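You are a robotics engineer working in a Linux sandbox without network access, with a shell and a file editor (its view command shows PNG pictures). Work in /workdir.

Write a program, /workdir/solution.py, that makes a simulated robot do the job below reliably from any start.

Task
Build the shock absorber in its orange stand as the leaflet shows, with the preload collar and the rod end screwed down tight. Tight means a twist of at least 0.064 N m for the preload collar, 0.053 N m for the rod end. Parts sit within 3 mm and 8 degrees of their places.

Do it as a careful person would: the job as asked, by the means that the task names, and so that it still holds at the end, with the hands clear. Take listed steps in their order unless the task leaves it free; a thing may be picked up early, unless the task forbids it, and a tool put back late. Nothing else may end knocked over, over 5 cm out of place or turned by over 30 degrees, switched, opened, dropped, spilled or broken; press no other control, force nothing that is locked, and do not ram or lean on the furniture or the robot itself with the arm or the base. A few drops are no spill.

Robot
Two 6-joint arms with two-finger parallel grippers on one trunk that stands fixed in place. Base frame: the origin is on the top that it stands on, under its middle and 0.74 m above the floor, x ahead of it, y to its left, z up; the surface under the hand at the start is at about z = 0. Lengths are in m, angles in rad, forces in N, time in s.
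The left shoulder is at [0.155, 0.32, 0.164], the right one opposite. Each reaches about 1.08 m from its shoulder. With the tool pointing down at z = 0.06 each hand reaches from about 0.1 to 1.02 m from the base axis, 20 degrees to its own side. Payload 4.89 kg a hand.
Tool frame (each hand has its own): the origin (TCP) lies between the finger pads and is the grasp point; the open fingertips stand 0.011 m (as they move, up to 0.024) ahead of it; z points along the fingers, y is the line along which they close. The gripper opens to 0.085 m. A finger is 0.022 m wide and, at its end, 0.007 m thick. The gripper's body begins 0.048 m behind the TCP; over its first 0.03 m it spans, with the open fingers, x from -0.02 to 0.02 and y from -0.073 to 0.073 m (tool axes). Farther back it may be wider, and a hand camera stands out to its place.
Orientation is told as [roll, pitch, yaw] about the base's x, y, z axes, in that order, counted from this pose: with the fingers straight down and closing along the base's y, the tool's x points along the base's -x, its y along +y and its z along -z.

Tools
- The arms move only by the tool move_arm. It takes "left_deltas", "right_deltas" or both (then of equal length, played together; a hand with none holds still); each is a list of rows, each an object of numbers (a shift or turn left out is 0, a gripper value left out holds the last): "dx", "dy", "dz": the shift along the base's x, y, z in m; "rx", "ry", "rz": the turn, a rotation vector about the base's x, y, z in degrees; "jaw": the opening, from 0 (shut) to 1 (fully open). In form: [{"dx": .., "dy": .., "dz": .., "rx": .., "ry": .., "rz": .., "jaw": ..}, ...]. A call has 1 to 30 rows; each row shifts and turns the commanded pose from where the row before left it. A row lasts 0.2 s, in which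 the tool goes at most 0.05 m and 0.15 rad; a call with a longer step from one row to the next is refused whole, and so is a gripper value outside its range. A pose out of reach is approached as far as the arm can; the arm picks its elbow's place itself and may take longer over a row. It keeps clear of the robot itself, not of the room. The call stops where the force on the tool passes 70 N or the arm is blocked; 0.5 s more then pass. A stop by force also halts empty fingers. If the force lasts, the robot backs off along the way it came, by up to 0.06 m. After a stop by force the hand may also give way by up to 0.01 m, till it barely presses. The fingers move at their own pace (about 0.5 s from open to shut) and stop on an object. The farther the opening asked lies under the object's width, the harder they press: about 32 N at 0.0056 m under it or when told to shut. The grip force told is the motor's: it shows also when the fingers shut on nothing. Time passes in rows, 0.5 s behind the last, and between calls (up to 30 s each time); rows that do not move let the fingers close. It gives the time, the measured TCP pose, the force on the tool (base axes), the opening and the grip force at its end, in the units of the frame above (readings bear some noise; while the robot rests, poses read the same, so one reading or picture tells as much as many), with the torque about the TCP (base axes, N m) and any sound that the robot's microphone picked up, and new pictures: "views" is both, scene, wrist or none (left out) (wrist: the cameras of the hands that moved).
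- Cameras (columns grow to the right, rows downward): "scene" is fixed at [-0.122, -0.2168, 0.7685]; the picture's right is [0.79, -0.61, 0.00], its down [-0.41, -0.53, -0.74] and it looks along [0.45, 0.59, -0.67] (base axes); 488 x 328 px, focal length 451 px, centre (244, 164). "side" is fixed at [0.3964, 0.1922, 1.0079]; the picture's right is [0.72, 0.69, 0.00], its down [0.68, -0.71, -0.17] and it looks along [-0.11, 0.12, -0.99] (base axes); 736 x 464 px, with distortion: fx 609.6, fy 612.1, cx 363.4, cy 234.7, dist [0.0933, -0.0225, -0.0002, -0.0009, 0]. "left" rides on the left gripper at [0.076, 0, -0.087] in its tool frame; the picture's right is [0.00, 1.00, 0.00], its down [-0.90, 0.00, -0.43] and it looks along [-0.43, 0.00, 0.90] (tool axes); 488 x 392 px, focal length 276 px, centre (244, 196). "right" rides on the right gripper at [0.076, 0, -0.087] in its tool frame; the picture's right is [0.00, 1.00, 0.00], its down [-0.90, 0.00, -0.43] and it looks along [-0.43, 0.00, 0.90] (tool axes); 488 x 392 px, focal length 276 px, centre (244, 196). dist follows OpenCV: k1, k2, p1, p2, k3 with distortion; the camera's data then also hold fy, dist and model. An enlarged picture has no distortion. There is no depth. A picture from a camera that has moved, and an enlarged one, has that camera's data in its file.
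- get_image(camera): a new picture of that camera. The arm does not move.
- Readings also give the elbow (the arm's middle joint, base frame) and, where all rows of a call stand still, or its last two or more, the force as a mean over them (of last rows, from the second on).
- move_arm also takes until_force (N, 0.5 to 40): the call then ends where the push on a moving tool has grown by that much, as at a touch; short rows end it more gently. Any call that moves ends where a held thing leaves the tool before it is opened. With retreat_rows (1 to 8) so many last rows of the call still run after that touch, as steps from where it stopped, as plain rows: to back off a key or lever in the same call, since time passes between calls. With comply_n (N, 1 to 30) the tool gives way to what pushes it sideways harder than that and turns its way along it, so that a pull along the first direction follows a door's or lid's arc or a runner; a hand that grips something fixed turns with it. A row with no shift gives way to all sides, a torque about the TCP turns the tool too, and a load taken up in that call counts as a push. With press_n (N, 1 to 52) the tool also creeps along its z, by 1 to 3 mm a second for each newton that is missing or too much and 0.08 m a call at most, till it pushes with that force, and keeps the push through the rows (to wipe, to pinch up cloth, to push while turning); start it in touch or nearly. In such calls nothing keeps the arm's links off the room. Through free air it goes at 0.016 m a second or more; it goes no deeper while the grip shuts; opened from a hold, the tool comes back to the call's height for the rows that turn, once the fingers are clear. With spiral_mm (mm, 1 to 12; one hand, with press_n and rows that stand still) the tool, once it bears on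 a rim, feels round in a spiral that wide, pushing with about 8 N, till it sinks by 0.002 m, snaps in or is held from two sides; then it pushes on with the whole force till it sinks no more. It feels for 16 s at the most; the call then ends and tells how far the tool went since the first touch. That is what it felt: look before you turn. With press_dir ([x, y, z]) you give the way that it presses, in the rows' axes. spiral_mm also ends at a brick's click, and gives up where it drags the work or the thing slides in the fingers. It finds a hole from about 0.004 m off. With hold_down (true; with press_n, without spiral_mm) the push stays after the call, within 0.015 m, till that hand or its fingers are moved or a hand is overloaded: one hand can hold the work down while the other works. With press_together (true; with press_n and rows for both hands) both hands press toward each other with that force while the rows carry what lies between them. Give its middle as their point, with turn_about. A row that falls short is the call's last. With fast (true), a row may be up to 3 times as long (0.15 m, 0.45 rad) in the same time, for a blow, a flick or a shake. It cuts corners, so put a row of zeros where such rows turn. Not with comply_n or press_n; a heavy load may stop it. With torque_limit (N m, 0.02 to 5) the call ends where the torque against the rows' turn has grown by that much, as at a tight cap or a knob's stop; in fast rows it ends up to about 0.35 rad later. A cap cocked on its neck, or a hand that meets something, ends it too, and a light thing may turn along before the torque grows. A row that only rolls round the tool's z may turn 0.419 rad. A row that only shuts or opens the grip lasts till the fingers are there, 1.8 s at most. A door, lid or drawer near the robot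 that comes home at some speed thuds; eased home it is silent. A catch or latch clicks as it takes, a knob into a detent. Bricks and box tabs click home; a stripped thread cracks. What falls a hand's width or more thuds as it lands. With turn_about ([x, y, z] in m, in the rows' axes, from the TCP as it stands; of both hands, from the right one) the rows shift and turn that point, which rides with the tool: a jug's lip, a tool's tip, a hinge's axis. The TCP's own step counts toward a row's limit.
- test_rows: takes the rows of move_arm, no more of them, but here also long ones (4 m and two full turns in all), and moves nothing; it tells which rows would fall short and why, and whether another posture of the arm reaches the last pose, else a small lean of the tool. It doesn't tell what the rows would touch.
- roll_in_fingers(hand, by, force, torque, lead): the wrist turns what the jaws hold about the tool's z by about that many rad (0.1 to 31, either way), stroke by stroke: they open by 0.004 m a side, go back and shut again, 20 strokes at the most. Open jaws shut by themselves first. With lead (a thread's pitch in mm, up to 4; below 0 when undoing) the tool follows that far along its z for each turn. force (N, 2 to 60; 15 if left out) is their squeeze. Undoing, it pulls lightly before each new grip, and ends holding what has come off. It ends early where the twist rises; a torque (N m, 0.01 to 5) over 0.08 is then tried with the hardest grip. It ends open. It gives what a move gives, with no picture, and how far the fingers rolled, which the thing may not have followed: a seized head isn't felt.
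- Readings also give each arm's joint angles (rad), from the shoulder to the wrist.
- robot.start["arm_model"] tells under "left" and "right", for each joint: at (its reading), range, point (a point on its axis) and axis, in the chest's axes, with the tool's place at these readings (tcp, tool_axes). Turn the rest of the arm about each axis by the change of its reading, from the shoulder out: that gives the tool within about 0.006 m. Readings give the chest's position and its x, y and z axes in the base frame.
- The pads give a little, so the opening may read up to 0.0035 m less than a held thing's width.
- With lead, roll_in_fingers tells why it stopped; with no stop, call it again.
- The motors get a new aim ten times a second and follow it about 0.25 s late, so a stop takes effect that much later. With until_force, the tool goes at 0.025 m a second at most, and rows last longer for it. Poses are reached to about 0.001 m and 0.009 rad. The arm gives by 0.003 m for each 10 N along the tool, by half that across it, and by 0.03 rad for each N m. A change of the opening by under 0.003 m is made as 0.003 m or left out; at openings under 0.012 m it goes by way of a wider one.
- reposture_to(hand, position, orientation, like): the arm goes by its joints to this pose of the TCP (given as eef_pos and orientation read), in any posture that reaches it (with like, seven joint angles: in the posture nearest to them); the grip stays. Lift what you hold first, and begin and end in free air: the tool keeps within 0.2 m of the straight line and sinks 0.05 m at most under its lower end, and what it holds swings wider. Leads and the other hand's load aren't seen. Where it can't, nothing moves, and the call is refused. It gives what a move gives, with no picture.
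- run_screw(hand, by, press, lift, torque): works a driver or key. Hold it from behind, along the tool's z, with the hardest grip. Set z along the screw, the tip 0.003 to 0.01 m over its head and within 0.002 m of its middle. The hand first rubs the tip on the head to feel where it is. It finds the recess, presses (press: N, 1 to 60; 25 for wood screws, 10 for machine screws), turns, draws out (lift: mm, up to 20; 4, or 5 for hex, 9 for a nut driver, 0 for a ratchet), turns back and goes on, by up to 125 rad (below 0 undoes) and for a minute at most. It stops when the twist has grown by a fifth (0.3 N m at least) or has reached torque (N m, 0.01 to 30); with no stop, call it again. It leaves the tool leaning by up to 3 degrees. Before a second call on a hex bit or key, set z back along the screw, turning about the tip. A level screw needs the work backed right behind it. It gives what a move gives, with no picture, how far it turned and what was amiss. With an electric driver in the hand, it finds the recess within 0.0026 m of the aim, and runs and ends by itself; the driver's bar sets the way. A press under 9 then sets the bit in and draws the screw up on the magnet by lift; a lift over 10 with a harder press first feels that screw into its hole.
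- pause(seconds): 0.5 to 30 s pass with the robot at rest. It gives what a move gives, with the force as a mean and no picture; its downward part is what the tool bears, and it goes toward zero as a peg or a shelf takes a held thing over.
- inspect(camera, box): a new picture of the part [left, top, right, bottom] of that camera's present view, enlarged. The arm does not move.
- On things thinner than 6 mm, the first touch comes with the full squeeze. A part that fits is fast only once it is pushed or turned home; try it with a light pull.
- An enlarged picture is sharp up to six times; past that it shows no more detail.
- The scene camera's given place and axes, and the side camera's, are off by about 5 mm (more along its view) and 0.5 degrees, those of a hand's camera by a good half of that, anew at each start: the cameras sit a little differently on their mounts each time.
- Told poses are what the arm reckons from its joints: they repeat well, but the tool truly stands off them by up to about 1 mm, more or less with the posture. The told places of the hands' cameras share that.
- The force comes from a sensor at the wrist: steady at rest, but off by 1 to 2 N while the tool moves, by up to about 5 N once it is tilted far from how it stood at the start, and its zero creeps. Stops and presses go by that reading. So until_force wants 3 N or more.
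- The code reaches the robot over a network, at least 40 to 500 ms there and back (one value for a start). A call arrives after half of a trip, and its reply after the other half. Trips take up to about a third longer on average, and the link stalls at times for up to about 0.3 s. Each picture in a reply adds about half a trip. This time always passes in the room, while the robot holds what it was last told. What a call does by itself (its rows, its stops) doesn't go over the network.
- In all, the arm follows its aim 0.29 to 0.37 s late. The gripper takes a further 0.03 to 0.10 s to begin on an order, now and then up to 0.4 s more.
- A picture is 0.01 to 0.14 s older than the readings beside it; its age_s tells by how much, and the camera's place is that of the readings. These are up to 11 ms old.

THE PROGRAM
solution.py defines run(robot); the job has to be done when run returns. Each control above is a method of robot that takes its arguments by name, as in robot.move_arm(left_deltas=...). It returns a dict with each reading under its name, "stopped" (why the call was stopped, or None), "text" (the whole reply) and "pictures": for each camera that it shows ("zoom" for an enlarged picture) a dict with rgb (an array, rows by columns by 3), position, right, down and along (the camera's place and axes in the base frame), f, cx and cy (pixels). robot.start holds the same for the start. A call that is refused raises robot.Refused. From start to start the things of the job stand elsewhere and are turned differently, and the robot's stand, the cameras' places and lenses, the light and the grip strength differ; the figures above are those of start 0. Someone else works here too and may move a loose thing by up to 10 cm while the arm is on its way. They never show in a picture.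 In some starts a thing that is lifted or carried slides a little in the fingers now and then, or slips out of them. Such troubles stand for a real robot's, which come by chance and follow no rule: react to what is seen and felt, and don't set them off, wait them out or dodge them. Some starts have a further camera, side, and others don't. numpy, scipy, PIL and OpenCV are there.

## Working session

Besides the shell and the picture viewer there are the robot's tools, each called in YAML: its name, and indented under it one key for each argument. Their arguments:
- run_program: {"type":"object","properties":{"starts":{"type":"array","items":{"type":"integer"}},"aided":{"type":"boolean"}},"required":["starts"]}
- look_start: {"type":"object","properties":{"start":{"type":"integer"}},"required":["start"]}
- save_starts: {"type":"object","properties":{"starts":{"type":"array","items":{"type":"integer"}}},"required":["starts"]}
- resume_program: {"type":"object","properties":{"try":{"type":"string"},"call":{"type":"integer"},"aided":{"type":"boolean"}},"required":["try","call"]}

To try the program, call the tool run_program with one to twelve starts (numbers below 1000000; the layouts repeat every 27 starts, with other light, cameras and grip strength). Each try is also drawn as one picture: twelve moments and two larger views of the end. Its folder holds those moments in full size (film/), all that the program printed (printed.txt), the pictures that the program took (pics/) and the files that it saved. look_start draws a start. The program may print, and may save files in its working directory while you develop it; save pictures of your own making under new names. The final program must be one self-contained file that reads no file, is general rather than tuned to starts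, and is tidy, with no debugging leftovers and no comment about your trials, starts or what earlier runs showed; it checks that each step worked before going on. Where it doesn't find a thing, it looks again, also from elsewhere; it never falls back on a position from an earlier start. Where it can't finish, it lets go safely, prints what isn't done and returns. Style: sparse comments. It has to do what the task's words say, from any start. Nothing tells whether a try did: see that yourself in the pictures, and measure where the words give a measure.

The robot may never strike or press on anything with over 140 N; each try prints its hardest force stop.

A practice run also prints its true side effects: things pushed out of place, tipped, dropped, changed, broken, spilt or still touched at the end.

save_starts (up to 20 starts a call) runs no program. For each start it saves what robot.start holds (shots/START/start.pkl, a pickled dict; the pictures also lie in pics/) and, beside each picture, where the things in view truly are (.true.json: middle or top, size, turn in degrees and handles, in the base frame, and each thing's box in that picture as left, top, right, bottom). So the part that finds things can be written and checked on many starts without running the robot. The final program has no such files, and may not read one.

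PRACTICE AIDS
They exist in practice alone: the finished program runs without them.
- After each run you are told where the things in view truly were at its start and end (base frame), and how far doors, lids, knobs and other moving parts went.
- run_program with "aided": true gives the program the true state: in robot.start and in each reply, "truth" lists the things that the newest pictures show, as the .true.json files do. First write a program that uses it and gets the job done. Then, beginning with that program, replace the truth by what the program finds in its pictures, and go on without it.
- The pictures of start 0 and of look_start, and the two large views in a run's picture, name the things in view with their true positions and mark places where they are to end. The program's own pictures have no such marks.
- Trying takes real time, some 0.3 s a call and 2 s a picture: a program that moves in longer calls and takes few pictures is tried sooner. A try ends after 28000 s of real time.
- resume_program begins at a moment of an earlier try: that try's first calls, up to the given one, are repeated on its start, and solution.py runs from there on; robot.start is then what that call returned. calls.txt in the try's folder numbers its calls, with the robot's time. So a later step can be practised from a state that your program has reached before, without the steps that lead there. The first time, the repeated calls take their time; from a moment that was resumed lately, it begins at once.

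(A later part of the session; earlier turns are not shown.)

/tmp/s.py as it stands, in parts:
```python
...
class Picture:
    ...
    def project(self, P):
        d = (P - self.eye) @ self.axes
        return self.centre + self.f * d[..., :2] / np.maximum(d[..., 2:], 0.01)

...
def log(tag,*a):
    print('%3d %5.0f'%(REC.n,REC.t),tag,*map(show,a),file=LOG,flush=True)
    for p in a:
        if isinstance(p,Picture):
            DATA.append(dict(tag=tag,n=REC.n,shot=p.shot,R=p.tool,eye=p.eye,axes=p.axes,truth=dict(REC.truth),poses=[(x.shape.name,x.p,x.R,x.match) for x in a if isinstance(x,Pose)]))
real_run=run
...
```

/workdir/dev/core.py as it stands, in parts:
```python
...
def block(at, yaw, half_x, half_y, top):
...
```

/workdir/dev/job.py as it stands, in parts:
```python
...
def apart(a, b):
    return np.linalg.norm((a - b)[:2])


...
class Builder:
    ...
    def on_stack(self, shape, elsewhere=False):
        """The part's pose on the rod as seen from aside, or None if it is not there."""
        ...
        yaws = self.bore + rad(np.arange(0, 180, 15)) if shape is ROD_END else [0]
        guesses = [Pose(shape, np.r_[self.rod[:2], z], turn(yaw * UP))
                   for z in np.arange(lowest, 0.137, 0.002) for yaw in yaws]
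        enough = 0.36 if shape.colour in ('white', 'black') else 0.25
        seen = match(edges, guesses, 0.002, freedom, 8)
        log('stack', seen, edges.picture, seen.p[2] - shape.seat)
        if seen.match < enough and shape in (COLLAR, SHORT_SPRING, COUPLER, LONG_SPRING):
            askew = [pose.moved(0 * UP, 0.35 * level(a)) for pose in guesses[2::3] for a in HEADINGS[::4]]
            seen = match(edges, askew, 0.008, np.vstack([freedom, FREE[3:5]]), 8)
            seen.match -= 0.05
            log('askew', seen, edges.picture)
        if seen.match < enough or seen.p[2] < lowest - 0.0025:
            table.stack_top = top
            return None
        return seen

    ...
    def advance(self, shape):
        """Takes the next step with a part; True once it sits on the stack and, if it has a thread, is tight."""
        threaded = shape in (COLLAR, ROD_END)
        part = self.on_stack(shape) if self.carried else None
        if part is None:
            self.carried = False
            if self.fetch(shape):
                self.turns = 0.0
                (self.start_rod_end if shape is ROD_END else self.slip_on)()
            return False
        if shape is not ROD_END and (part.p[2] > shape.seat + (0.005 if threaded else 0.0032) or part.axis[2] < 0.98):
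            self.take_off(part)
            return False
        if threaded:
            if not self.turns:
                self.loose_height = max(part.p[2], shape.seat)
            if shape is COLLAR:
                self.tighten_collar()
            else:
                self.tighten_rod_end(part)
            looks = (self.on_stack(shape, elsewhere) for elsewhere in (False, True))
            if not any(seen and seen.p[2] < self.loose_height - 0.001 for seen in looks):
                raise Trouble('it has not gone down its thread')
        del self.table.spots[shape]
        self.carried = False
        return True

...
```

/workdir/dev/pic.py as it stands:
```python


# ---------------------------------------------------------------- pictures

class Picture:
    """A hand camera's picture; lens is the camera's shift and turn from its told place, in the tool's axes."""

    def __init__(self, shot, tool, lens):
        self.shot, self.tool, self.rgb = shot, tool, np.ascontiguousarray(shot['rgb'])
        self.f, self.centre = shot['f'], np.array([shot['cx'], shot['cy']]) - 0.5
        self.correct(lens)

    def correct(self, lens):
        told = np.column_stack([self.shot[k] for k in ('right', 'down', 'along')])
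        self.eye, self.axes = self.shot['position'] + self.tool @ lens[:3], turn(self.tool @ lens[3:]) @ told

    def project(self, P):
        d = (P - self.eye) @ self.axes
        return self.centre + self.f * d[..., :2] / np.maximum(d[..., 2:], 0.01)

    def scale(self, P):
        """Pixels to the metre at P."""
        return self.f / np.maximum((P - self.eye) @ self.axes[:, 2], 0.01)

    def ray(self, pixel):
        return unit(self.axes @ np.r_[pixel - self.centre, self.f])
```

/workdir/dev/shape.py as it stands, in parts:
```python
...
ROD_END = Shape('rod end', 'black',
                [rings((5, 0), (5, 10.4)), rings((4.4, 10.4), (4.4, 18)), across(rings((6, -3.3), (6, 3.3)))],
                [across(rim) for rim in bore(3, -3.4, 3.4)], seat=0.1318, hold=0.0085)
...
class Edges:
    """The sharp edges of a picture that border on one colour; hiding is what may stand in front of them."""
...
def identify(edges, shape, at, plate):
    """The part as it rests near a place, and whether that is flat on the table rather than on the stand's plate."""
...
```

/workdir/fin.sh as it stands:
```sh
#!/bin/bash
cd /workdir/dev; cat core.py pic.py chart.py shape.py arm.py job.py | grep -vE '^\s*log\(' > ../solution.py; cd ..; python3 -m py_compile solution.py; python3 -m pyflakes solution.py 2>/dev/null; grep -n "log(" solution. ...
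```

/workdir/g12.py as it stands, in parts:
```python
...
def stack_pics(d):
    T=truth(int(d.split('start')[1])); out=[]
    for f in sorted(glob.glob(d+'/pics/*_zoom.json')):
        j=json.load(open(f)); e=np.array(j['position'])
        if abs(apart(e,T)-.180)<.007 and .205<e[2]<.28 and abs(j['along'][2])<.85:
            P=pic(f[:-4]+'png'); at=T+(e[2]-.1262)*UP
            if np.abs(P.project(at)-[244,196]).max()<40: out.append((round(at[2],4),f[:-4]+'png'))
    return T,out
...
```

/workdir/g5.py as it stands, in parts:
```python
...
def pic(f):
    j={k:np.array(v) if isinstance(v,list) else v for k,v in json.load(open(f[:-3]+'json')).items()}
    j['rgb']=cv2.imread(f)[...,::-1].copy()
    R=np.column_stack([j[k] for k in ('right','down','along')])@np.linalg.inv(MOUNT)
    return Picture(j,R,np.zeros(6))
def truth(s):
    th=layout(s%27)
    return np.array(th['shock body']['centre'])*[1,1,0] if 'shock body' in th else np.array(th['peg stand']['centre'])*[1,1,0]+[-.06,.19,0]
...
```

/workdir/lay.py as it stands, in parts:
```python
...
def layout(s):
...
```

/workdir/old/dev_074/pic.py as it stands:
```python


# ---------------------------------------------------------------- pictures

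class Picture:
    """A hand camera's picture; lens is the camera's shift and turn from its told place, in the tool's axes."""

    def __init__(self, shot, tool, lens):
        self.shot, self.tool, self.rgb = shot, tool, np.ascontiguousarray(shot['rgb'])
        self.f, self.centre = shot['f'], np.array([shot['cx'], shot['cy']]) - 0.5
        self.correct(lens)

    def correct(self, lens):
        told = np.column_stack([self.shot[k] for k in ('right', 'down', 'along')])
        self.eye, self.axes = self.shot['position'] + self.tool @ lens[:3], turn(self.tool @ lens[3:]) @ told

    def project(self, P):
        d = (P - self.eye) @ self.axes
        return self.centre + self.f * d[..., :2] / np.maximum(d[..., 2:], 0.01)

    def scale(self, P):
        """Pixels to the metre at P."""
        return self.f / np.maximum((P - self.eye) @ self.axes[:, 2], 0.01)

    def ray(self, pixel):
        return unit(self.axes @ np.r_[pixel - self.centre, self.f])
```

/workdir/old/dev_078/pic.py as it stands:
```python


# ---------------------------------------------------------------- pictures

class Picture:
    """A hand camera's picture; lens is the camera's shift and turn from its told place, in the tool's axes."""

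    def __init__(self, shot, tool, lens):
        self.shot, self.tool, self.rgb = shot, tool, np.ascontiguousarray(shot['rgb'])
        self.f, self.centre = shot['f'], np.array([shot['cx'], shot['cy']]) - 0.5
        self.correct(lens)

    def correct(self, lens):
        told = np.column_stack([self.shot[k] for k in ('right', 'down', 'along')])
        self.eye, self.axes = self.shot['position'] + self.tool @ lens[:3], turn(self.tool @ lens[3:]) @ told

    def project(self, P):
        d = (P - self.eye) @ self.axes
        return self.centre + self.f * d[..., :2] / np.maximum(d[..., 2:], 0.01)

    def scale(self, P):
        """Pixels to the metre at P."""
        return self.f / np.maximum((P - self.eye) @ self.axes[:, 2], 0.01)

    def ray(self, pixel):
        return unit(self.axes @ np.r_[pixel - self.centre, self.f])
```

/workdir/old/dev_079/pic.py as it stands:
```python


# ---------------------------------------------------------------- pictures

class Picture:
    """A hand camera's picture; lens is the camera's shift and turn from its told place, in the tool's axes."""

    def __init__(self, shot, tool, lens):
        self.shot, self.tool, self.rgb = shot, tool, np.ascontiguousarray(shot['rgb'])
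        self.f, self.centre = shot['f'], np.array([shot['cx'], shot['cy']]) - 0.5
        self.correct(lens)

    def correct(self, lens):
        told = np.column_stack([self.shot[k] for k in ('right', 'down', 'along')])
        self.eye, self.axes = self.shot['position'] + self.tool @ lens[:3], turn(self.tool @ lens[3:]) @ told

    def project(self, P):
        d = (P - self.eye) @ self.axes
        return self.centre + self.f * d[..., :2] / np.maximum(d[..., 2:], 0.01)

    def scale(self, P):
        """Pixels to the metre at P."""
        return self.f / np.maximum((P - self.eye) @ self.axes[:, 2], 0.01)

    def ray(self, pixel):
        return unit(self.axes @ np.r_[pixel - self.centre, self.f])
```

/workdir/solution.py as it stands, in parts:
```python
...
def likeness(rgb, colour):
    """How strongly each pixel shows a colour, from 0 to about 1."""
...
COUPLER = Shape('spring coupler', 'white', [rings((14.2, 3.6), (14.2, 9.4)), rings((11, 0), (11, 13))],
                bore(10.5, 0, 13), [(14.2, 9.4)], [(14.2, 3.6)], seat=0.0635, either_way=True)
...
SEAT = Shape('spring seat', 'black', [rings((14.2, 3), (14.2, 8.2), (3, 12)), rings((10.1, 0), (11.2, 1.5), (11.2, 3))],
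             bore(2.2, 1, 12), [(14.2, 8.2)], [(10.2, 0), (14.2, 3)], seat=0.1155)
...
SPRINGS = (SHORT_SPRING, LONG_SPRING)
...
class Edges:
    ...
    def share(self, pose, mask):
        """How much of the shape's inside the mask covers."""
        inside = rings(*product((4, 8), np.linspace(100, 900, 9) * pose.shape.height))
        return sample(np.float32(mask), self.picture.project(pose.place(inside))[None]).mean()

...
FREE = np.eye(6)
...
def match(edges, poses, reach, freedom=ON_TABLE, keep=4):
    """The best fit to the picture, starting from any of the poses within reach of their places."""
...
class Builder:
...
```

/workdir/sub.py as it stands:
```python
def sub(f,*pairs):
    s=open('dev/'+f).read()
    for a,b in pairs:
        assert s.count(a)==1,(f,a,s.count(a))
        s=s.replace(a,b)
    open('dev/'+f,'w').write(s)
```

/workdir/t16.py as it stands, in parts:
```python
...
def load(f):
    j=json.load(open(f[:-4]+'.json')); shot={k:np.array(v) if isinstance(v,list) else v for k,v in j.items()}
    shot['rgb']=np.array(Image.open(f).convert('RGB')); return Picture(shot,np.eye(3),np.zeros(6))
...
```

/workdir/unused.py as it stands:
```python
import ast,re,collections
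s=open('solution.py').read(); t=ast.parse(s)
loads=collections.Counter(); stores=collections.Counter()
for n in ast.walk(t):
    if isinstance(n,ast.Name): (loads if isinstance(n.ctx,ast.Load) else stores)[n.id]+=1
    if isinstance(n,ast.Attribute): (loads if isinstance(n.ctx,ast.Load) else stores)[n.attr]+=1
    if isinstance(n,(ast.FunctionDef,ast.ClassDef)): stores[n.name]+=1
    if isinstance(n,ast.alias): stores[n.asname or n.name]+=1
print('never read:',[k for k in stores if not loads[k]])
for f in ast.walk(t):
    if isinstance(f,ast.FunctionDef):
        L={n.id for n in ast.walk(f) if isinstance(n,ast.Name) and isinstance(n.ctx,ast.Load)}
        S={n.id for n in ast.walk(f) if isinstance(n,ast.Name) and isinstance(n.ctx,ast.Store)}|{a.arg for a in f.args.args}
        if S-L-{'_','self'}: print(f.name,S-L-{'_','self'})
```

```bash
cd /workdir && python3 - <<'EOF'
from sub import sub
sub('job.py',("""            seen = match(edges, askew, 0.008, np.vstack([freedom, FREE[3:5]]), 8)
            seen.match -= 0.05
            log('askew', seen, edges.picture)
        if seen.match < enough or seen.p[2] < lowest - 0.0025:
""","""            tipped = match(edges, askew, 0.008, np.vstack([freedom, FREE[3:5]]), 8)
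            seen = tipped if tipped.match > enough + 0.05 else seen
            log('askew', tipped, edges.picture)
        if shape in (COUPLER, SEAT):  # their edges may be faint, but each hides the top of the spring under it
            coils = likeness(edges.picture.rgb, SPRINGS[shape is SEAT].colour) > 0.25
            enough = 0.25 if edges.share(seen, coils) < 0.04 else np.inf
        if seen.match < enough or seen.p[2] < lowest - 0.0025:
"""),
("""        part = self.on_stack(shape) if self.carried else None
""","""        part = (self.on_stack(shape) or self.on_stack(shape, elsewhere=True)) if self.carried else None
"""))
EOF
./fin.sh; python3 unused.py; mkdir -p old/dev_082 && cp dev/{core,pic,chart,shape,arm,job,hook}.py old/dev_082/ && cp solution.py old/dev_082/solution_final.py && md5sum solution.py; grep -n "def on_stack" -A36 solution.py | tail -20; cat dev/e24.py
```

```text
 1635  9928 80112 solution.py
never read: ['run', '__init__', '_']
76fecf1cceeae39ecb912fb582900b51  solution.py
1434-        guesses = [Pose(shape, np.r_[self.rod[:2], z], turn(yaw * UP))
1435-                   for z in np.arange(lowest, 0.137, 0.002) for yaw in yaws]
1436-        enough = 0.36 if shape.colour in ('white', 'black') else 0.25
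1437-        seen = match(edges, guesses, 0.002, freedom, 8)
1438-        if seen.match < enough and shape in (COLLAR, SHORT_SPRING, COUPLER, LONG_SPRING):
1439-            askew = [pose.moved(0 * UP, 0.35 * level(a)) for pose in guesses[2::3] for a in HEADINGS[::4]]
1440-            tipped = match(edges, askew, 0.008, np.vstack([freedom, FREE[3:5]]), 8)
1441-            seen = tipped if tipped.match > enough + 0.05 else seen
1442-        if shape in (COUPLER, SEAT):  # their edges may be faint, but each hides the top of the spring under it
1443-            coils = likeness(edges.picture.rgb, SPRINGS[shape is SEAT].colour) > 0.25
1444-            enough = 0.25 if edges.share(seen, coils) < 0.04 else np.inf
1445-        if seen.match < enough or seen.p[2] < lowest - 0.0025:
1446-            table.stack_top = top
1447-            return None
1448-        return seen
1449-
1450-    def take_off(self, part):
1451-        """Takes a part that hangs too high or askew off the rod, and back to the table."""
1452-        arm, shape = self.worker, part.shape
1453-        part = Pose(shape, np.r_[self.rod[:2], part.middle[2] - shape.height / 2])
def experiment(robot):
    rng=np.random.default_rng(int(abs(robot.start['pictures']['scene']['rgb'].astype(int).sum())%100000))
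    dropped=set(); play=Arm.play
    def drop_play(self,poses,jaw=None,**o):
        if self.held and jaw is None and not o and len(poses)>7 and self.held.shape.name not in dropped and abs(self.aim_p[2]-poses[-1][0][2])+apart(self.aim_p,poses[-1][0])>.08:
            dropped.add(self.held.shape.name)
            if rng.random()<.8:
                k=rng.integers(1,len(poses)-3); play(self,poses[:k]); n=self.held.shape.name; j=self.jaw; self.held=None
                play(self,poses[k:k+2],self.width+.012); self.grip(j); robot.pause(seconds=2)
                log('DROPPED',n,self.p)
                raise Trouble('it slipped out of the fingers')
        return play(self,poses,jaw,**o)
    Arm.play=drop_play
    real_run(robot)
```

```bash
cd /workdir && cat > dev/e35.py <<'EOF'
def experiment(robot):
    persist,on=Builder.persist,Builder.on_stack
    def p(self,name,step,tries):
        self.carried=name!='stand'; self.notes=[]
        persist(self,name,step,tries); print(name,self.notes)
    def o(self,shape,elsewhere=False):
        r=on(self,shape,elsewhere); self.notes.append(r and round(float(r.match),2)); return r
    Builder.persist,Builder.on_stack=p,o
    real_run(robot)
EOF
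./mk.sh dev/e35.py; tail -3 solution.py; cat mk.sh
```

```text
    except Exception: traceback.print_exc(); print(traceback.format_exc()[-900:])
    pickle.dump(DATA,open('data.pkl','wb'))
    print('calls',REC.n,'t',REC.t,'cpu %.0f'%time.process_time())
#!/bin/bash
cd /workdir/dev; cat core.py pic.py chart.py shape.py arm.py job.py hook.py "$@" > ../solution.py; python3 -m py_compile ../solution.py; python3 -m pyflakes ../solution.py 2>/dev/nullcat: dev/e35.py: No such file or directory
```

```bash
cd /workdir && ./mk.sh e35.py; tail -3 solution.py
```

```text
        r=on(self,shape,elsewhere); self.notes.append(r and round(float(r.match),2)); return r
    Builder.persist,Builder.on_stack=p,o
    real_run(robot)
```

run_program:
  starts: [245,109,181]
  aided: true

```text
start 245: the program ran to its end; ended at 898 s after 465 calls; force stops 0; side effects: none; picture: runs/082_start245/film.png
truly, at the start (base frame, m): short spring middle [0.412, -0.295, 0.009], turned -180.0 degrees; spring coupler middle [0.21, -0.1, 0.007], turned 160.0 degrees; bump stop middle [0.243, -0.208, 0.007], turned 27.0 degrees; long spring middle [0.261, 0.084, 0.023], turned 160.0 degrees; spring seat middle [0.094, -0.065, 0.006], turned 105.0 degrees; preload collar middle [0.358, -0.157, 0.006], turned -23.0 degrees; rod end middle [0.306, -0.282, 0.005], turned -32.0 degrees; shock body middle [0.3, -0.13, 0.075], turned -90.0 degrees; gearbox cover middle [0.375, -0.578, 0.016], turned -87.0 degrees; leaflet middle [0.595, -0.08, 0.133], turned -98.0 degrees; skate bearing middle [0.276, -0.58, 0.017], turned -90.0 degrees; skate bearing middle [0.276, -0.622, 0.017], turned -90.0 degrees; skate bearing middle [0.276, -0.538, 0.017], turned -90.0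 degrees; bearing rack middle [0.255, -0.58, 0.009], turned -90.0 degrees; leaflet middle [0.619, -0.82, 0.133], turned -90.0 degrees; peg stand middle [0.36, -0.32, 0.009], turned -90.0 degrees
truly, at the end (base frame, m): short spring middle [0.3, -0.13, 0.058], turned -71.0 degrees; spring coupler middle [0.3, -0.13, 0.07], turned -151.0 degrees; bump stop middle [0.3, -0.13, 0.099], turned 1.0 degrees; long spring middle [0.301, -0.13, 0.096], turned 159.0 degrees; spring seat middle [0.3, -0.13, 0.121], turned 93.0 degrees; preload collar middle [0.3, -0.13, 0.046], turned -76.0 degrees; rod end middle [0.3, -0.13, 0.141], turned -90.0 degrees
stand []
preload collar [None, None, 0.58, 0.57]
short spring: the fingers did not close on it
short spring [None, None, 0.68]
spring coupler [None, None, 0.49]
bump stop [None, None, 0.49]
long spring [None, None, 0.47]
spring seat [None, None, 0.37]
rod end [None, None, 0.63, 0.59]
The shock absorber is built.
calls 465 t 898.4 cpu 35

start 109: the program ran to its end; ended at 829 s after 477 calls; force stops 0; side effects: none; picture: runs/082_start109/film.png
truly, at the start (base frame, m): short spring middle [0.204, 0.198, 0.009], turned -9.0 degrees; spring coupler middle [0.191, 0.343, 0.007], turned 35.0 degrees; bump stop middle [0.094, 0.249, 0.007], turned -74.0 degrees; long spring middle [0.376, 0.332, 0.023], turned 156.0 degrees; spring seat middle [0.172, 0.046, 0.006], turned -1.0 degrees; preload collar middle [0.245, 0.111, 0.006], turned 142.0 degrees; rod end middle [0.306, 0.353, 0.005], turned 64.0 degrees; peg stand middle [0.31, 0.08, 0.009], turned -90.0 degrees; shock body middle [0.25, 0.27, 0.075], turned -90.0 degrees; gearbox cover middle [0.325, -0.178, 0.016], turned -87.0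 degrees; skate bearing middle [0.226, -0.138, 0.017], turned -90.0 degrees; skate bearing middle [0.184, -0.138, 0.017], turned -90.0 degrees; skate bearing middle [0.226, -0.18, 0.017], turned -90.0 degrees
truly, at the end (base frame, m): short spring middle [0.25, 0.27, 0.058], turned -28.0 degrees; spring coupler middle [0.25, 0.27, 0.07], turned -29.0 degrees; bump stop middle [0.25, 0.27, 0.099], turned -90.0 degrees; long spring middle [0.25, 0.269, 0.096], turned -173.0 degrees; spring seat middle [0.25, 0.27, 0.121], turned -56.0 degrees; preload collar middle [0.25, 0.27, 0.046], turned 85.0 degrees; rod end middle [0.25, 0.27, 0.141], turned 90.0 degrees
stand []
preload collar [None, None, 0.52, 0.54]
short spring [None, None, 0.61]
spring coupler [None, None, 0.52]
bump stop [None, None, 0.49]
long spring [None, None, 0.5]
spring seat [None, None, 0.55]
rod end [None, None, 0.67, 0.68]
The shock absorber is built.
calls 477 t 829.3 cpu 31

start 181: the program ran to its end; ended at 915 s after 464 calls; force stops 0; side effects: none; picture: runs/082_start181/film.png
truly, at the start (base frame, m): short spring middle [0.385, 0.329, 0.009], turned 66.0 degrees; spring coupler middle [0.206, 0.142, 0.007], turned 5.0 degrees; bump stop middle [0.363, -0.022, 0.007], turned 153.0 degrees; long spring middle [0.308, 0.347, 0.023], turned -80.0 degrees; spring seat middle [0.247, 0.262, 0.006], turned 104.0 degrees; preload collar middle [0.351, 0.227, 0.006], turned -93.0 degrees; rod end middle [0.338, 0.436, 0.005], turned -149.0 degrees; peg stand middle [0.36, 0.08, 0.009], turned -90.0 degrees; shock body middle [0.3, 0.27, 0.075], turned -90.0 degrees; skate bearing middle [0.276, -0.138, 0.017], turned -90.0 degrees; gearbox cover middle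 [0.375, -0.178, 0.016], turned -87.0 degrees; skate bearing middle [0.234, -0.138, 0.017], turned -90.0 degrees; skate bearing middle [0.276, -0.18, 0.017], turned -90.0 degrees; skate bearing middle [0.234, -0.18, 0.017], turned -90.0 degrees; bearing rack middle [0.255, -0.18, 0.009], turned -90.0 degrees; skate bearing middle [0.276, -0.222, 0.017], turned -90.0 degrees
truly, at the end (base frame, m): short spring middle [0.3, 0.27, 0.058], turned 79.0 degrees; spring coupler middle [0.3, 0.27, 0.07], turned -42.0 degrees; bump stop middle [0.3, 0.27, 0.099], turned 63.0 degrees; long spring middle [0.3, 0.27, 0.096], turned -117.0 degrees; spring seat middle [0.3, 0.27, 0.121], turned -124.0 degrees; preload collar middle [0.3, 0.27, 0.046], turned -110.0 degrees; rod end middle [0.3, 0.27, 0.141], turned 90.0 degrees
stand []
preload collar [None, None, 0.55, 0.53]
short spring [None, None, 0.63]
spring coupler [None, None, 0.49]
bump stop [None, None, 0.56]
long spring [None, None, 0.42]
spring seat [None, None, 0.52]
rod end [None, None, 0.7, 0.73]
The shock absorber is built.
calls 464 t 915.2 cpu 33
```

```bash
cd /workdir && ./fin.sh; md5sum solution.py old/dev_082/solution_final.py
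```

```text
 1635  9928 80112 solution.py
76fecf1cceeae39ecb912fb582900b51  solution.py
76fecf1cceeae39ecb912fb582900b51  old/dev_082/solution_final.py
```

run_program:
  starts: [261,262,263,264,265,266,267,268,269,270,271,272]

```text
start 261: the program ran to its end; ended at 788 s after 420 calls; force stops 0; side effects: none; picture: runs/083_start261/film.png
truly, at the start (base frame, m): short spring middle [0.194, 0.008, 0.009], turned 167.0 degrees; spring coupler middle [0.198, -0.14, 0.007], turned -76.0 degrees; bump stop middle [0.33, 0.047, 0.007], turned -139.0 degrees; long spring middle [0.451, -0.238, 0.023], turned -110.0 degrees; spring seat middle [0.335, -0.404, 0.006], turned -38.0 degrees; preload collar middle [0.281, -0.256, 0.006], turned 68.0 degrees; rod end middle [0.393, -0.149, 0.005], turned 29.0 degrees; leaflet middle [0.618, 0.044, 0.133], turned -93.0 degrees; peg stand middle [0.36, -0.32, 0.009], turned -90.0 degrees; gearbox cover middle [0.375, -0.578, 0.016], turned -87.0 degrees; skate bearing middle [0.276, -0.538, 0.017], turned -90.0 degrees; skate bearing middle [0.276, -0.58, 0.017], turned -90.0 degrees; skate bearing middle [0.234, -0.538, 0.017], turned -90.0 degrees; shock body middle [0.3, -0.13, 0.075], turned -90.0 degrees; skate bearing middle [0.276, -0.622, 0.017], turned -90.0 degrees; bearing rack middle [0.255, -0.58, 0.009], turned -90.0 degrees
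truly, at the end (base frame, m): short spring middle [0.3, -0.13, 0.058], turned 120.0 degrees; spring coupler middle [0.3, -0.13, 0.07], turned -60.0 degrees; bump stop middle [0.3, -0.13, 0.099], turned -155.0 degrees; long spring middle [0.301, -0.13, 0.096], turned -40.0 degrees; spring seat middle [0.3, -0.13, 0.121], turned -127.0 degrees; preload collar middle [0.3, -0.13, 0.046], turned 35.0 degrees; rod end middle [0.3, -0.13, 0.141], turned -90.0 degrees
The shock absorber is built.

start 262: the program ran to its end; ended at 806 s after 412 calls; force stops 0; side effects: none; picture: runs/083_start262/film.png
truly, at the start (base frame, m): short spring middle [0.385, 0.329, 0.009], turned 66.0 degrees; spring coupler middle [0.206, 0.142, 0.007], turned 5.0 degrees; bump stop middle [0.363, -0.022, 0.007], turned 153.0 degrees; long spring middle [0.308, 0.347, 0.023], turned -80.0 degrees; spring seat middle [0.247, 0.262, 0.006], turned 104.0 degrees; preload collar middle [0.351, 0.227, 0.006], turned -93.0 degrees; rod end middle [0.338, 0.436, 0.005], turned -149.0 degrees; leaflet middle [0.596, 0.338, 0.133], turned -98.0 degrees; peg stand middle [0.36, 0.08, 0.009], turned -90.0 degrees; shock body middle [0.3, 0.27, 0.075], turned -90.0 degrees; skate bearing middle [0.276, -0.138, 0.017], turned -90.0 degrees; gearbox cover middle [0.375, -0.178, 0.016], turned -87.0 degrees; skate bearing middle [0.234, -0.138, 0.017], turned -90.0 degrees; skate bearing middle [0.276, -0.18, 0.017], turned -90.0 degrees; skate bearing middle [0.234, -0.18, 0.017], turned -90.0 degrees
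truly, at the end (base frame, m): short spring middle [0.3, 0.27, 0.058], turned 71.0 degrees; spring coupler middle [0.3, 0.27, 0.07], turned -61.0 degrees; bump stop middle [0.3, 0.27, 0.099], turned 74.0 degrees; long spring middle [0.299, 0.27, 0.096], turned -117.0 degrees; spring seat middle [0.3, 0.27, 0.121], turned -123.0 degrees; preload collar middle [0.3, 0.27, 0.046], turned -101.0 degrees; rod end middle [0.3, 0.27, 0.141], turned 90.0 degrees
The shock absorber is built.

start 263: the program ran to its end; ended at 804 s after 487 calls; force stops 0; side effects: none; picture: runs/083_start263/film.png
truly, at the start (base frame, m): short spring middle [0.206, 0.444, 0.009], turned 43.0 degrees; spring coupler middle [0.291, 0.389, 0.007], turned 24.0 degrees; bump stop middle [0.234, 0.388, 0.007], turned -69.0 degrees; long spring middle [0.394, 0.417, 0.023], turned -71.0 degrees; spring seat middle [0.324, 0.204, 0.006], turned -118.0 degrees; preload collar middle [0.359, 0.295, 0.006], turned 113.0 degrees; rod end middle [0.259, 0.071, 0.005], turned -125.0 degrees; peg stand middle [0.31, 0.13, 0.009], turned -90.0 degrees; leaflet middle [0.548, 0.412, 0.133], turned -90.0 degrees; gearbox cover middle [0.325, -0.128, 0.016], turned -87.0 degrees; skate bearing middle [0.226, -0.088, 0.017], turned -90.0 degrees; shock body middle [0.25, 0.32, 0.075], turned -90.0 degrees; skate bearing middle [0.226, -0.13, 0.017], turned -90.0 degrees; bearing rack middle [0.205, -0.13, 0.009], turned -90.0 degrees; skate bearing middle [0.226, -0.172, 0.017], turned -90.0 degrees
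truly, at the end (base frame, m): short spring middle [0.25, 0.32, 0.058], turned 36.0 degrees; spring coupler middle [0.25, 0.32, 0.07], turned 31.0 degrees; bump stop middle [0.25, 0.32, 0.099], turned -91.0 degrees; long spring middle [0.25, 0.32, 0.096], turned -48.0 degrees; spring seat middle [0.25, 0.32, 0.121], turned -146.0 degrees; preload collar middle [0.25, 0.32, 0.046], turned 105.0 degrees; rod end middle [0.25, 0.32, 0.141], turned 90.0 degrees
spring coupler: the fingers did not close on it
spring coupler: it slipped out of the fingers
The shock absorber is built.

start 264: the program ran to its end; ended at 780 s after 413 calls; force stops 0; side effects: none; picture: runs/083_start264/film.png
truly, at the start (base frame, m): short spring middle [0.326, -0.264, 0.009], turned 126.0 degrees; spring coupler middle [0.428, 0.03, 0.007], turned -120.0 degrees; bump stop middle [0.387, -0.052, 0.007], turned 80.0 degrees; long spring middle [0.277, 0.071, 0.023], turned 88.0 degrees; spring seat middle [0.185, -0.109, 0.006], turned -75.0 degrees; preload collar middle [0.272, -0.281, 0.006], turned -83.0 degrees; rod end middle [0.355, -0.175, 0.005], turned -13.0 degrees; shock body middle [0.3, -0.13, 0.075], turned -90.0 degrees; leaflet middle [0.607, -0.011, 0.133], turned -95.0 degrees; leaflet middle [0.619, -0.82, 0.133], turned -90.0 degrees; gearbox cover middle [0.375, -0.578, 0.016], turned -87.0 degrees; skate bearing middle [0.276, -0.58, 0.017], turned -90.0 degrees; skate bearing middle [0.276, -0.538, 0.017], turned -90.0 degrees; bearing rack middle [0.255, -0.58, 0.009], turned -90.0 degrees; skate bearing middle [0.234, -0.538, 0.017], turned -90.0 degrees
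truly, at the end (base frame, m): short spring middle [0.3, -0.13, 0.058], turned 27.0 degrees; spring coupler middle [0.3, -0.13, 0.07], turned -108.0 degrees; bump stop middle [0.3, -0.13, 0.099], turned 61.0 degrees; long spring middle [0.3, -0.13, 0.096], turned 67.0 degrees; spring seat middle [0.3, -0.13, 0.121], turned -67.0 degrees; preload collar middle [0.3, -0.13, 0.046], turned -145.0 degrees; rod end middle [0.3, -0.13, 0.141], turned -90.0 degrees
spring coupler: it slipped out of the fingers
bump stop: it slipped out of the fingers
The shock absorber is built.

start 265: the program ran to its end; ended at 986 s after 465 calls; force stops 0; side effects: none; picture: runs/083_start265/film.png
truly, at the start (base frame, m): short spring middle [0.244, 0.136, 0.009], turned 18.0 degrees; spring coupler middle [0.23, 0.23, 0.007], turned -130.0 degrees; bump stop middle [0.237, 0.05, 0.007], turned 168.0 degrees; long spring middle [0.204, 0.35, 0.023], turned 162.0 degrees; spring seat middle [0.442, 0.11, 0.006], turned -79.0 degrees; preload collar middle [0.364, 0.153, 0.006], turned 179.0 degrees; rod end middle [0.192, -0.016, 0.005], turned 98.0 degrees; leaflet middle [0.59, 0.362, 0.133], turned -92.0 degrees; peg stand middle [0.36, -0.02, 0.009], turned -90.0 degrees; shock body middle [0.3, 0.17, 0.075], turned -90.0 degrees; skate bearing middle [0.276, -0.238, 0.017], turned -90.0 degrees; gearbox cover middle [0.375, -0.278, 0.016], turned -87.0 degrees; skate bearing middle [0.234, -0.238, 0.017], turned -90.0 degrees
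truly, at the end (base frame, m): short spring middle [0.3, 0.17, 0.058], turned -68.0 degrees; spring coupler middle [0.3, 0.169, 0.07], turned -116.0 degrees; bump stop middle [0.3, 0.17, 0.099], turned -168.0 degrees; long spring middle [0.301, 0.169, 0.096], turned -162.0 degrees; spring seat middle [0.3, 0.169, 0.121], turned -117.0 degrees; preload collar middle [0.3, 0.17, 0.046], turned 172.0 degrees; rod end middle [0.3, 0.17, 0.141], turned -90.0 degrees
long spring: it slipped out of the fingers
The shock absorber is built.

start 266: the program ran to its end; ended at 1011 s after 459 calls; force stops 0; side effects: none; picture: runs/083_start266/film.png
truly, at the start (base frame, m): short spring middle [0.373, -0.01, 0.009], turned 148.0 degrees; bump stop middle [0.252, 0.254, 0.007], turned -168.0 degrees; long spring middle [0.185, 0.467, 0.023], turned 172.0 degrees; spring seat middle [0.288, 0.037, 0.006], turned 113.0 degrees; preload collar middle [0.352, 0.342, 0.006], turned -5.0 degrees; rod end middle [0.377, 0.259, 0.005], turned 42.0 degrees; peg stand middle [0.36, 0.08, 0.009], turned -90.0 degrees; gearbox cover middle [0.375, -0.178, 0.016], turned -87.0 degrees; skate bearing middle [0.276, -0.138, 0.017], turned -90.0 degrees; skate bearing middle [0.234, -0.138, 0.017], turned -90.0 degrees; skate bearing middle [0.276, -0.18, 0.017], turned -90.0 degrees; shock body middle [0.3, 0.27, 0.075], turned -90.0 degrees; leaflet middle [0.603, 0.247, 0.133], turned -85.0 degrees; skate bearing middle [0.234, -0.18, 0.017], turned -90.0 degrees; bearing rack middle [0.255, -0.18, 0.009], turned -90.0 degrees; skate bearing middle [0.276, -0.222, 0.017], turned -90.0 degrees
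truly, at the end (base frame, m): short spring middle [0.3, 0.27, 0.058], turned 91.0 degrees; bump stop middle [0.3, 0.27, 0.099], turned -26.0 degrees; long spring middle [0.301, 0.27, 0.096], turned 156.0 degrees; spring seat middle [0.3, 0.27, 0.121], turned 57.0 degrees; preload collar middle [0.3, 0.27, 0.046], turned -12.0 degrees; rod end middle [0.3, 0.27, 0.141], turned -89.0 degrees
The shock absorber is built.

start 267: the program ran to its end; ended at 751 s after 419 calls; force stops 0; side effects: none; picture: runs/083_start267/film.png
truly, at the start (base frame, m): short spring middle [0.215, 0.121, 0.009], turned 94.0 degrees; spring coupler middle [0.098, 0.244, 0.007], turned -52.0 degrees; bump stop middle [0.164, 0.285, 0.007], turned -145.0 degrees; long spring middle [0.171, 0.202, 0.023], turned 77.0 degrees; spring seat middle [0.177, 0.333, 0.006], turned 69.0 degrees; preload collar middle [0.306, 0.434, 0.006], turned -103.0 degrees; rod end middle [0.209, 0.259, 0.005], turned 27.0 degrees; leaflet middle [0.553, 0.359, 0.133], turned -83.0 degrees; peg stand middle [0.31, 0.13, 0.009], turned -90.0 degrees; shock body middle [0.25, 0.32, 0.075], turned -90.0 degrees; gearbox cover middle [0.325, -0.128, 0.016], turned -87.0 degrees; skate bearing middle [0.226, -0.088, 0.017], turned -90.0 degrees; skate bearing middle [0.184, -0.088, 0.017], turned -90.0 degrees; skate bearing middle [0.226, -0.13, 0.017], turned -90.0 degrees; skate bearing middle [0.184, -0.13, 0.017], turned -90.0 degrees; bearing rack middle [0.205, -0.13, 0.009], turned -90.0 degrees
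truly, at the end (base frame, m): short spring middle [0.25, 0.32, 0.058], turned 31.0 degrees; spring coupler middle [0.25, 0.32, 0.07], turned -77.0 degrees; bump stop middle [0.25, 0.32, 0.099], turned -113.0 degrees; long spring middle [0.25, 0.321, 0.096], turned 30.0 degrees; spring seat middle [0.25, 0.32, 0.121], turned 29.0 degrees; preload collar middle [0.25, 0.32, 0.046], turned -81.0 degrees; rod end middle [0.25, 0.32, 0.141], turned 90.0 degrees
The shock absorber is built.

start 268: the program ran to its end; ended at 769 s after 444 calls; force stops 0; side effects: none; picture: runs/083_start268/film.png
truly, at the start (base frame, m): short spring middle [0.247, 0.095, 0.009], turned 138.0 degrees; spring coupler middle [0.345, 0.5, 0.007], turned 137.0 degrees; bump stop middle [0.378, 0.283, 0.007], turned -165.0 degrees; long spring middle [0.164, 0.303, 0.023], turned -164.0 degrees; spring seat middle [0.308, 0.091, 0.006], turned 70.0 degrees; preload collar middle [0.418, 0.469, 0.006], turned 68.0 degrees; rod end middle [0.423, 0.215, 0.005], turned 146.0 degrees; gearbox cover middle [0.325, -0.078, 0.016], turned -87.0 degrees; peg stand middle [0.31, 0.18, 0.009], turned -90.0 degrees; leaflet middle [0.559, 0.466, 0.133], turned -91.0 degrees; skate bearing middle [0.226, -0.038, 0.017], turned -90.0 degrees; shock body middle [0.25, 0.37, 0.075], turned -90.0 degrees; skate bearing middle [0.226, -0.08, 0.017], turned -90.0 degrees; skate bearing middle [0.226, -0.122, 0.017], turned -90.0 degrees; skate bearing middle [0.184, -0.038, 0.017], turned -90.0 degrees; bearing rack middle [0.205, -0.08, 0.009], turned -90.0 degrees
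truly, at the end (base frame, m): short spring middle [0.25, 0.37, 0.058], turned 57.0 degrees; spring coupler middle [0.25, 0.37, 0.07], turned 166.0 degrees; bump stop middle [0.25, 0.37, 0.099], turned -28.0 degrees; long spring middle [0.25, 0.37, 0.096], turned 175.0 degrees; spring seat middle [0.25, 0.37, 0.121], turned -11.0 degrees; preload collar middle [0.25, 0.37, 0.046], turned 106.0 degrees; rod end middle [0.25, 0.37, 0.141], turned 90.0 degrees
The shock absorber is built.

start 269: the program ran to its end; ended at 783 s after 429 calls; force stops 0; side effects: none; picture: runs/083_start269/film.png
truly, at the start (base frame, m): short spring middle [0.416, 0.28, 0.009], turned -141.0 degrees; spring coupler middle [0.3, 0.242, 0.007], turned -29.0 degrees; bump stop middle [0.338, 0.504, 0.007], turned 25.0 degrees; long spring middle [0.24, 0.285, 0.023], turned -2.0 degrees; spring seat middle [0.317, 0.075, 0.006], turned -82.0 degrees; preload collar middle [0.389, 0.348, 0.006], turned -102.0 degrees; rod end middle [0.325, 0.435, 0.005], turned 11.0 degrees; leaflet middle [0.581, 0.435, 0.133], turned -91.0 degrees; peg stand middle [0.36, 0.13, 0.009], turned -90.0 degrees; gearbox cover middle [0.375, -0.128, 0.016], turned -87.0 degrees; skate bearing middle [0.276, -0.088, 0.017], turned -90.0 degrees; skate bearing middle [0.234, -0.088, 0.017], turned -90.0 degrees; skate bearing middle [0.276, -0.13, 0.017], turned -90.0 degrees; skate bearing middle [0.234, -0.13, 0.017], turned -90.0 degrees; bearing rack middle [0.255, -0.13, 0.009], turned -90.0 degrees; skate bearing middle [0.276, -0.172, 0.017], turned -90.0 degrees
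truly, at the end (base frame, m): short spring middle [0.3, 0.32, 0.058], turned -112.0 degrees; spring coupler middle [0.3, 0.319, 0.07], turned -52.0 degrees; bump stop middle [0.3, 0.32, 0.099], turned 44.0 degrees; long spring middle [0.301, 0.32, 0.096], turned 14.0 degrees; spring seat middle [0.3, 0.32, 0.121], turned -164.0 degrees; preload collar middle [0.3, 0.32, 0.046], turned -75.0 degrees; rod end middle [0.3, 0.32, 0.141], turned 90.0 degrees
The shock absorber is built.

start 270: the program ran to its end; ended at 917 s after 515 calls; force stops 0; side effects: none; picture: runs/083_start270/film.png
truly, at the start (base frame, m): short spring middle [0.317, 0.192, 0.009], turned -175.0 degrees; spring coupler middle [0.089, 0.308, 0.007], turned 67.0 degrees; bump stop middle [0.159, 0.261, 0.007], turned -45.0 degrees; long spring middle [0.368, 0.243, 0.023], turned 59.0 degrees; spring seat middle [0.329, 0.316, 0.006], turned -58.0 degrees; preload collar middle [0.2, 0.343, 0.006], turned -35.0 degrees; rod end middle [0.389, 0.289, 0.005], turned 120.0 degrees; leaflet middle [0.545, 0.451, 0.133], turned -84.0 degrees; peg stand middle [0.31, 0.13, 0.009], turned -90.0 degrees; gearbox cover middle [0.325, -0.128, 0.016], turned -87.0 degrees; shock body middle [0.25, 0.32, 0.075], turned -90.0 degrees; skate bearing middle [0.184, -0.13, 0.017], turned -90.0 degrees; bearing rack middle [0.205, -0.13, 0.009], turned -90.0 degrees; skate bearing middle [0.226, -0.172, 0.017], turned -90.0 degrees; skate bearing middle [0.184, -0.172, 0.017], turned -90.0 degrees
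truly, at the end (base frame, m): short spring middle [0.25, 0.32, 0.058], turned -111.0 degrees; spring coupler middle [0.25, 0.32, 0.07], turned 105.0 degrees; bump stop middle [0.25, 0.32, 0.099], turned -61.0 degrees; long spring middle [0.251, 0.319, 0.096], turned 52.0 degrees; spring seat middle [0.25, 0.32, 0.121], turned -65.0 degrees; preload collar middle [0.25, 0.32, 0.046], turned -82.0 degrees; rod end middle [0.25, 0.32, 0.141], turned -90.0 degrees
spring coupler: the fingers did not close on it
rod end: it slipped out of the fingers
The shock absorber is built.

start 271: the program ran to its end; ended at 760 s after 416 calls; force stops 0; side effects: none; picture: runs/083_start271/film.png
truly, at the start (base frame, m): short spring middle [0.204, 0.198, 0.009], turned -9.0 degrees; spring coupler middle [0.191, 0.343, 0.007], turned 35.0 degrees; long spring middle [0.376, 0.332, 0.023], turned 156.0 degrees; spring seat middle [0.172, 0.046, 0.006], turned -1.0 degrees; preload collar middle [0.245, 0.111, 0.006], turned 142.0 degrees; rod end middle [0.306, 0.353, 0.005], turned 64.0 degrees; peg stand middle [0.31, 0.08, 0.009], turned -90.0 degrees; gearbox cover middle [0.325, -0.178, 0.016], turned -87.0 degrees; shock body middle [0.25, 0.27, 0.075], turned -90.0 degrees; skate bearing middle [0.226, -0.138, 0.017], turned -90.0 degrees; skate bearing middle [0.184, -0.138, 0.017], turned -90.0 degrees; skate bearing middle [0.226, -0.18, 0.017], turned -90.0 degrees; skate bearing middle [0.184, -0.18, 0.017], turned -90.0 degrees; bearing rack middle [0.205, -0.18, 0.009], turned -90.0 degrees; skate bearing middle [0.226, -0.222, 0.017], turned -90.0 degrees
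truly, at the end (base frame, m): short spring middle [0.25, 0.27, 0.058], turned -11.0 degrees; spring coupler middle [0.25, 0.27, 0.07], turned -28.0 degrees; bump stop middle [0.25, 0.27, 0.099], turned -56.0 degrees; long spring middle [0.25, 0.27, 0.096], turned -168.0 degrees; spring seat middle [0.25, 0.27, 0.121], turned -65.0 degrees; preload collar middle [0.25, 0.27, 0.046], turned 91.0 degrees; rod end middle [0.25, 0.27, 0.141], turned 91.0 degrees
bump stop: it slipped out of the fingers
The shock absorber is built.

start 272: the program ran to its end; ended at 891 s after 388 calls; force stops 0; side effects: none; picture: runs/083_start272/film.png
truly, at the start (base frame, m): short spring middle [0.412, -0.295, 0.009], turned -180.0 degrees; spring coupler middle [0.21, -0.1, 0.007], turned 160.0 degrees; bump stop middle [0.243, -0.208, 0.007], turned 27.0 degrees; long spring middle [0.261, 0.084, 0.023], turned 160.0 degrees; spring seat middle [0.094, -0.065, 0.006], turned 105.0 degrees; preload collar middle [0.358, -0.157, 0.006], turned -23.0 degrees; rod end middle [0.306, -0.282, 0.005], turned -32.0 degrees; leaflet middle [0.595, -0.08, 0.133], turned -98.0 degrees; gearbox cover middle [0.375, -0.578, 0.016], turned -87.0 degrees; shock body middle [0.3, -0.13, 0.075], turned -90.0 degrees; skate bearing middle [0.276, -0.538, 0.017], turned -90.0 degrees; skate bearing middle [0.276, -0.58, 0.017], turned -90.0 degrees; skate bearing middle [0.276, -0.622, 0.017], turned -90.0 degrees; skate bearing middle [0.234, -0.538, 0.017], turned -90.0 degrees; skate bearing middle [0.234, -0.58, 0.017], turned -90.0 degrees; bearing rack middle [0.255, -0.58, 0.009], turned -90.0 degrees
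truly, at the end (base frame, m): short spring middle [0.299, -0.13, 0.058], turned 79.0 degrees; spring coupler middle [0.3, -0.13, 0.07], turned -151.0 degrees; bump stop middle [0.3, -0.13, 0.099], turned -6.0 degrees; long spring middle [0.299, -0.13, 0.096], turned 138.0 degrees; spring seat middle [0.3, -0.13, 0.121], turned 112.0 degrees; preload collar middle [0.3, -0.13, 0.046], turned -56.0 degrees; rod end middle [0.3, -0.13, 0.141], turned -90.0 degrees
The shock absorber is built.
```

```bash
cd /workdir && cat > g16.py <<'EOF'
from g12 import *
def three(d):
    s=int(d.split('start')[1]); th=layout(s%27); T=truth(s); r=[]
    plate=block(T,0,.03,.042,.006)
    fs=sorted(glob.glob(d+'/pics/*_zoom.json')); J=[json.load(open(f)) for f in fs]
    for shape in (SEAT,ROD_END,COUPLER):
        if shape.name not in th: continue
        at=np.array(th[shape.name]['centre'])
        for i,(f,j) in enumerate(zip(fs,J[:-1])):
            e=np.array(j['position'])
            if abs(np.linalg.norm(e-at)-.26)<.015 and abs(e[2]-.219)<.008:
                P=pic(f[:-4]+'png')
                if np.abs(P.project(at)-[244,196]).max()<70:
                    part,flat=identify(Edges(P,shape.colour),shape,at,plate)
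                    H=pic(fs[i+1][:-4]+'png'); h=np.nan
                    if np.abs(H.project(at)-[244,196]).max()<90 and np.linalg.norm(H.eye-at)<.235:
                        h=match(Edges(H,shape.colour),[part],.01).match
                    r.append((shape.name,d[5:],round(float(part.match),2),round(float(h),2),round(float(apart(part.middle,at))*1000))); break
    return r
if __name__=='__main__':
    ds=[d for d in sorted(glob.glob('runs/0*_start*')) if d[5:8] in ('049','055','056','063','066','069','074','078','079','080','081','083')]
    R=sum(Pool(2).map(three,ds),[])
    for n in (SEAT.name,ROD_END.name,COUPLER.name):
        v=[r for r in R if r[0]==n]; print(n,len(v)); print('  peer',[r[1:] for r in sorted(v,key=lambda r:r[2])[:9]])
        print('  hover',[r[1:] for r in sorted([r for r in v if r[3]==r[3]],key=lambda r:r[3])[:5]])
    T,L=stack_pics('runs/083_start266'); cv2.imwrite('m.png',cv2.imread([f for z,f in L if abs(z-.1215)<.004][-1]))
EOF
time python3 g16.py
```

```text
spring seat 142
  peer [('055_start117', 0.43, 0.61, 6), ('049_start107', 0.44, 0.4, 2), ('074_start181', 0.44, 0.37, 5), ('078_start190', 0.44, 0.43, 6), ('081_start256', 0.44, 0.55, 5), ('063_start137', 0.45, 0.52, 2), ('066_start157', 0.47, 0.38, 2), ('055_start115', 0.51, 0.54, 3), ('078_start194', 0.51, nan, 3)]
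  hover [('074_start181', 0.44, 0.37, 5), ('063_start143', 0.55, 0.38, 4), ('066_start157', 0.47, 0.38, 2), ('049_start107', 0.44, 0.4, 2), ('083_start265', 0.69, 0.41, 2)]
rod end 143
  peer [('080_start207', 0.43, nan, 4), ('066_start147', 0.45, nan, 2), ('069_start170', 0.45, 0.62, 2), ('063_start137', 0.46, 0.52, 3), ('066_start155', 0.47, 0.56, 2), ('066_start158', 0.47, 0.54, 2), ('080_start199', 0.47, 0.6, 2), ('081_start243', 0.47, nan, 3), ('074_start172', 0.49, 0.48, 3)]
  hover [('074_start172', 0.49, 0.48, 3), ('063_start137', 0.46, 0.52, 3), ('066_start158', 0.47, 0.54, 2), ('080_start205', 0.56, 0.54, 2), ('066_start155', 0.47, 0.56, 2)]
spring coupler 143
  peer [('078_start192', 0.45, 0.64, 2), ('066_start157', 0.5, 0.54, 2), ('078_start190', 0.55, 0.55, 7), ('055_start117', 0.56, 0.68, 6), ('083_start271', 0.56, 0.67, 1), ('049_start107', 0.57, 0.58, 3), ('063_start137', 0.57, 0.65, 4), ('063_start143', 0.57, 0.56, 3), ('081_start222', 0.57, 0.68, 2)]
  hover [('066_start157', 0.5, 0.54, 2), ('078_start190', 0.55, 0.55, 7), ('055_start119', 0.58, 0.56, 2), ('063_start143', 0.57, 0.56, 3), ('066_start150', 0.58, 0.56, 4)]
real	2m6.613s
user	3m35.282s
sys	0m28.725s
```

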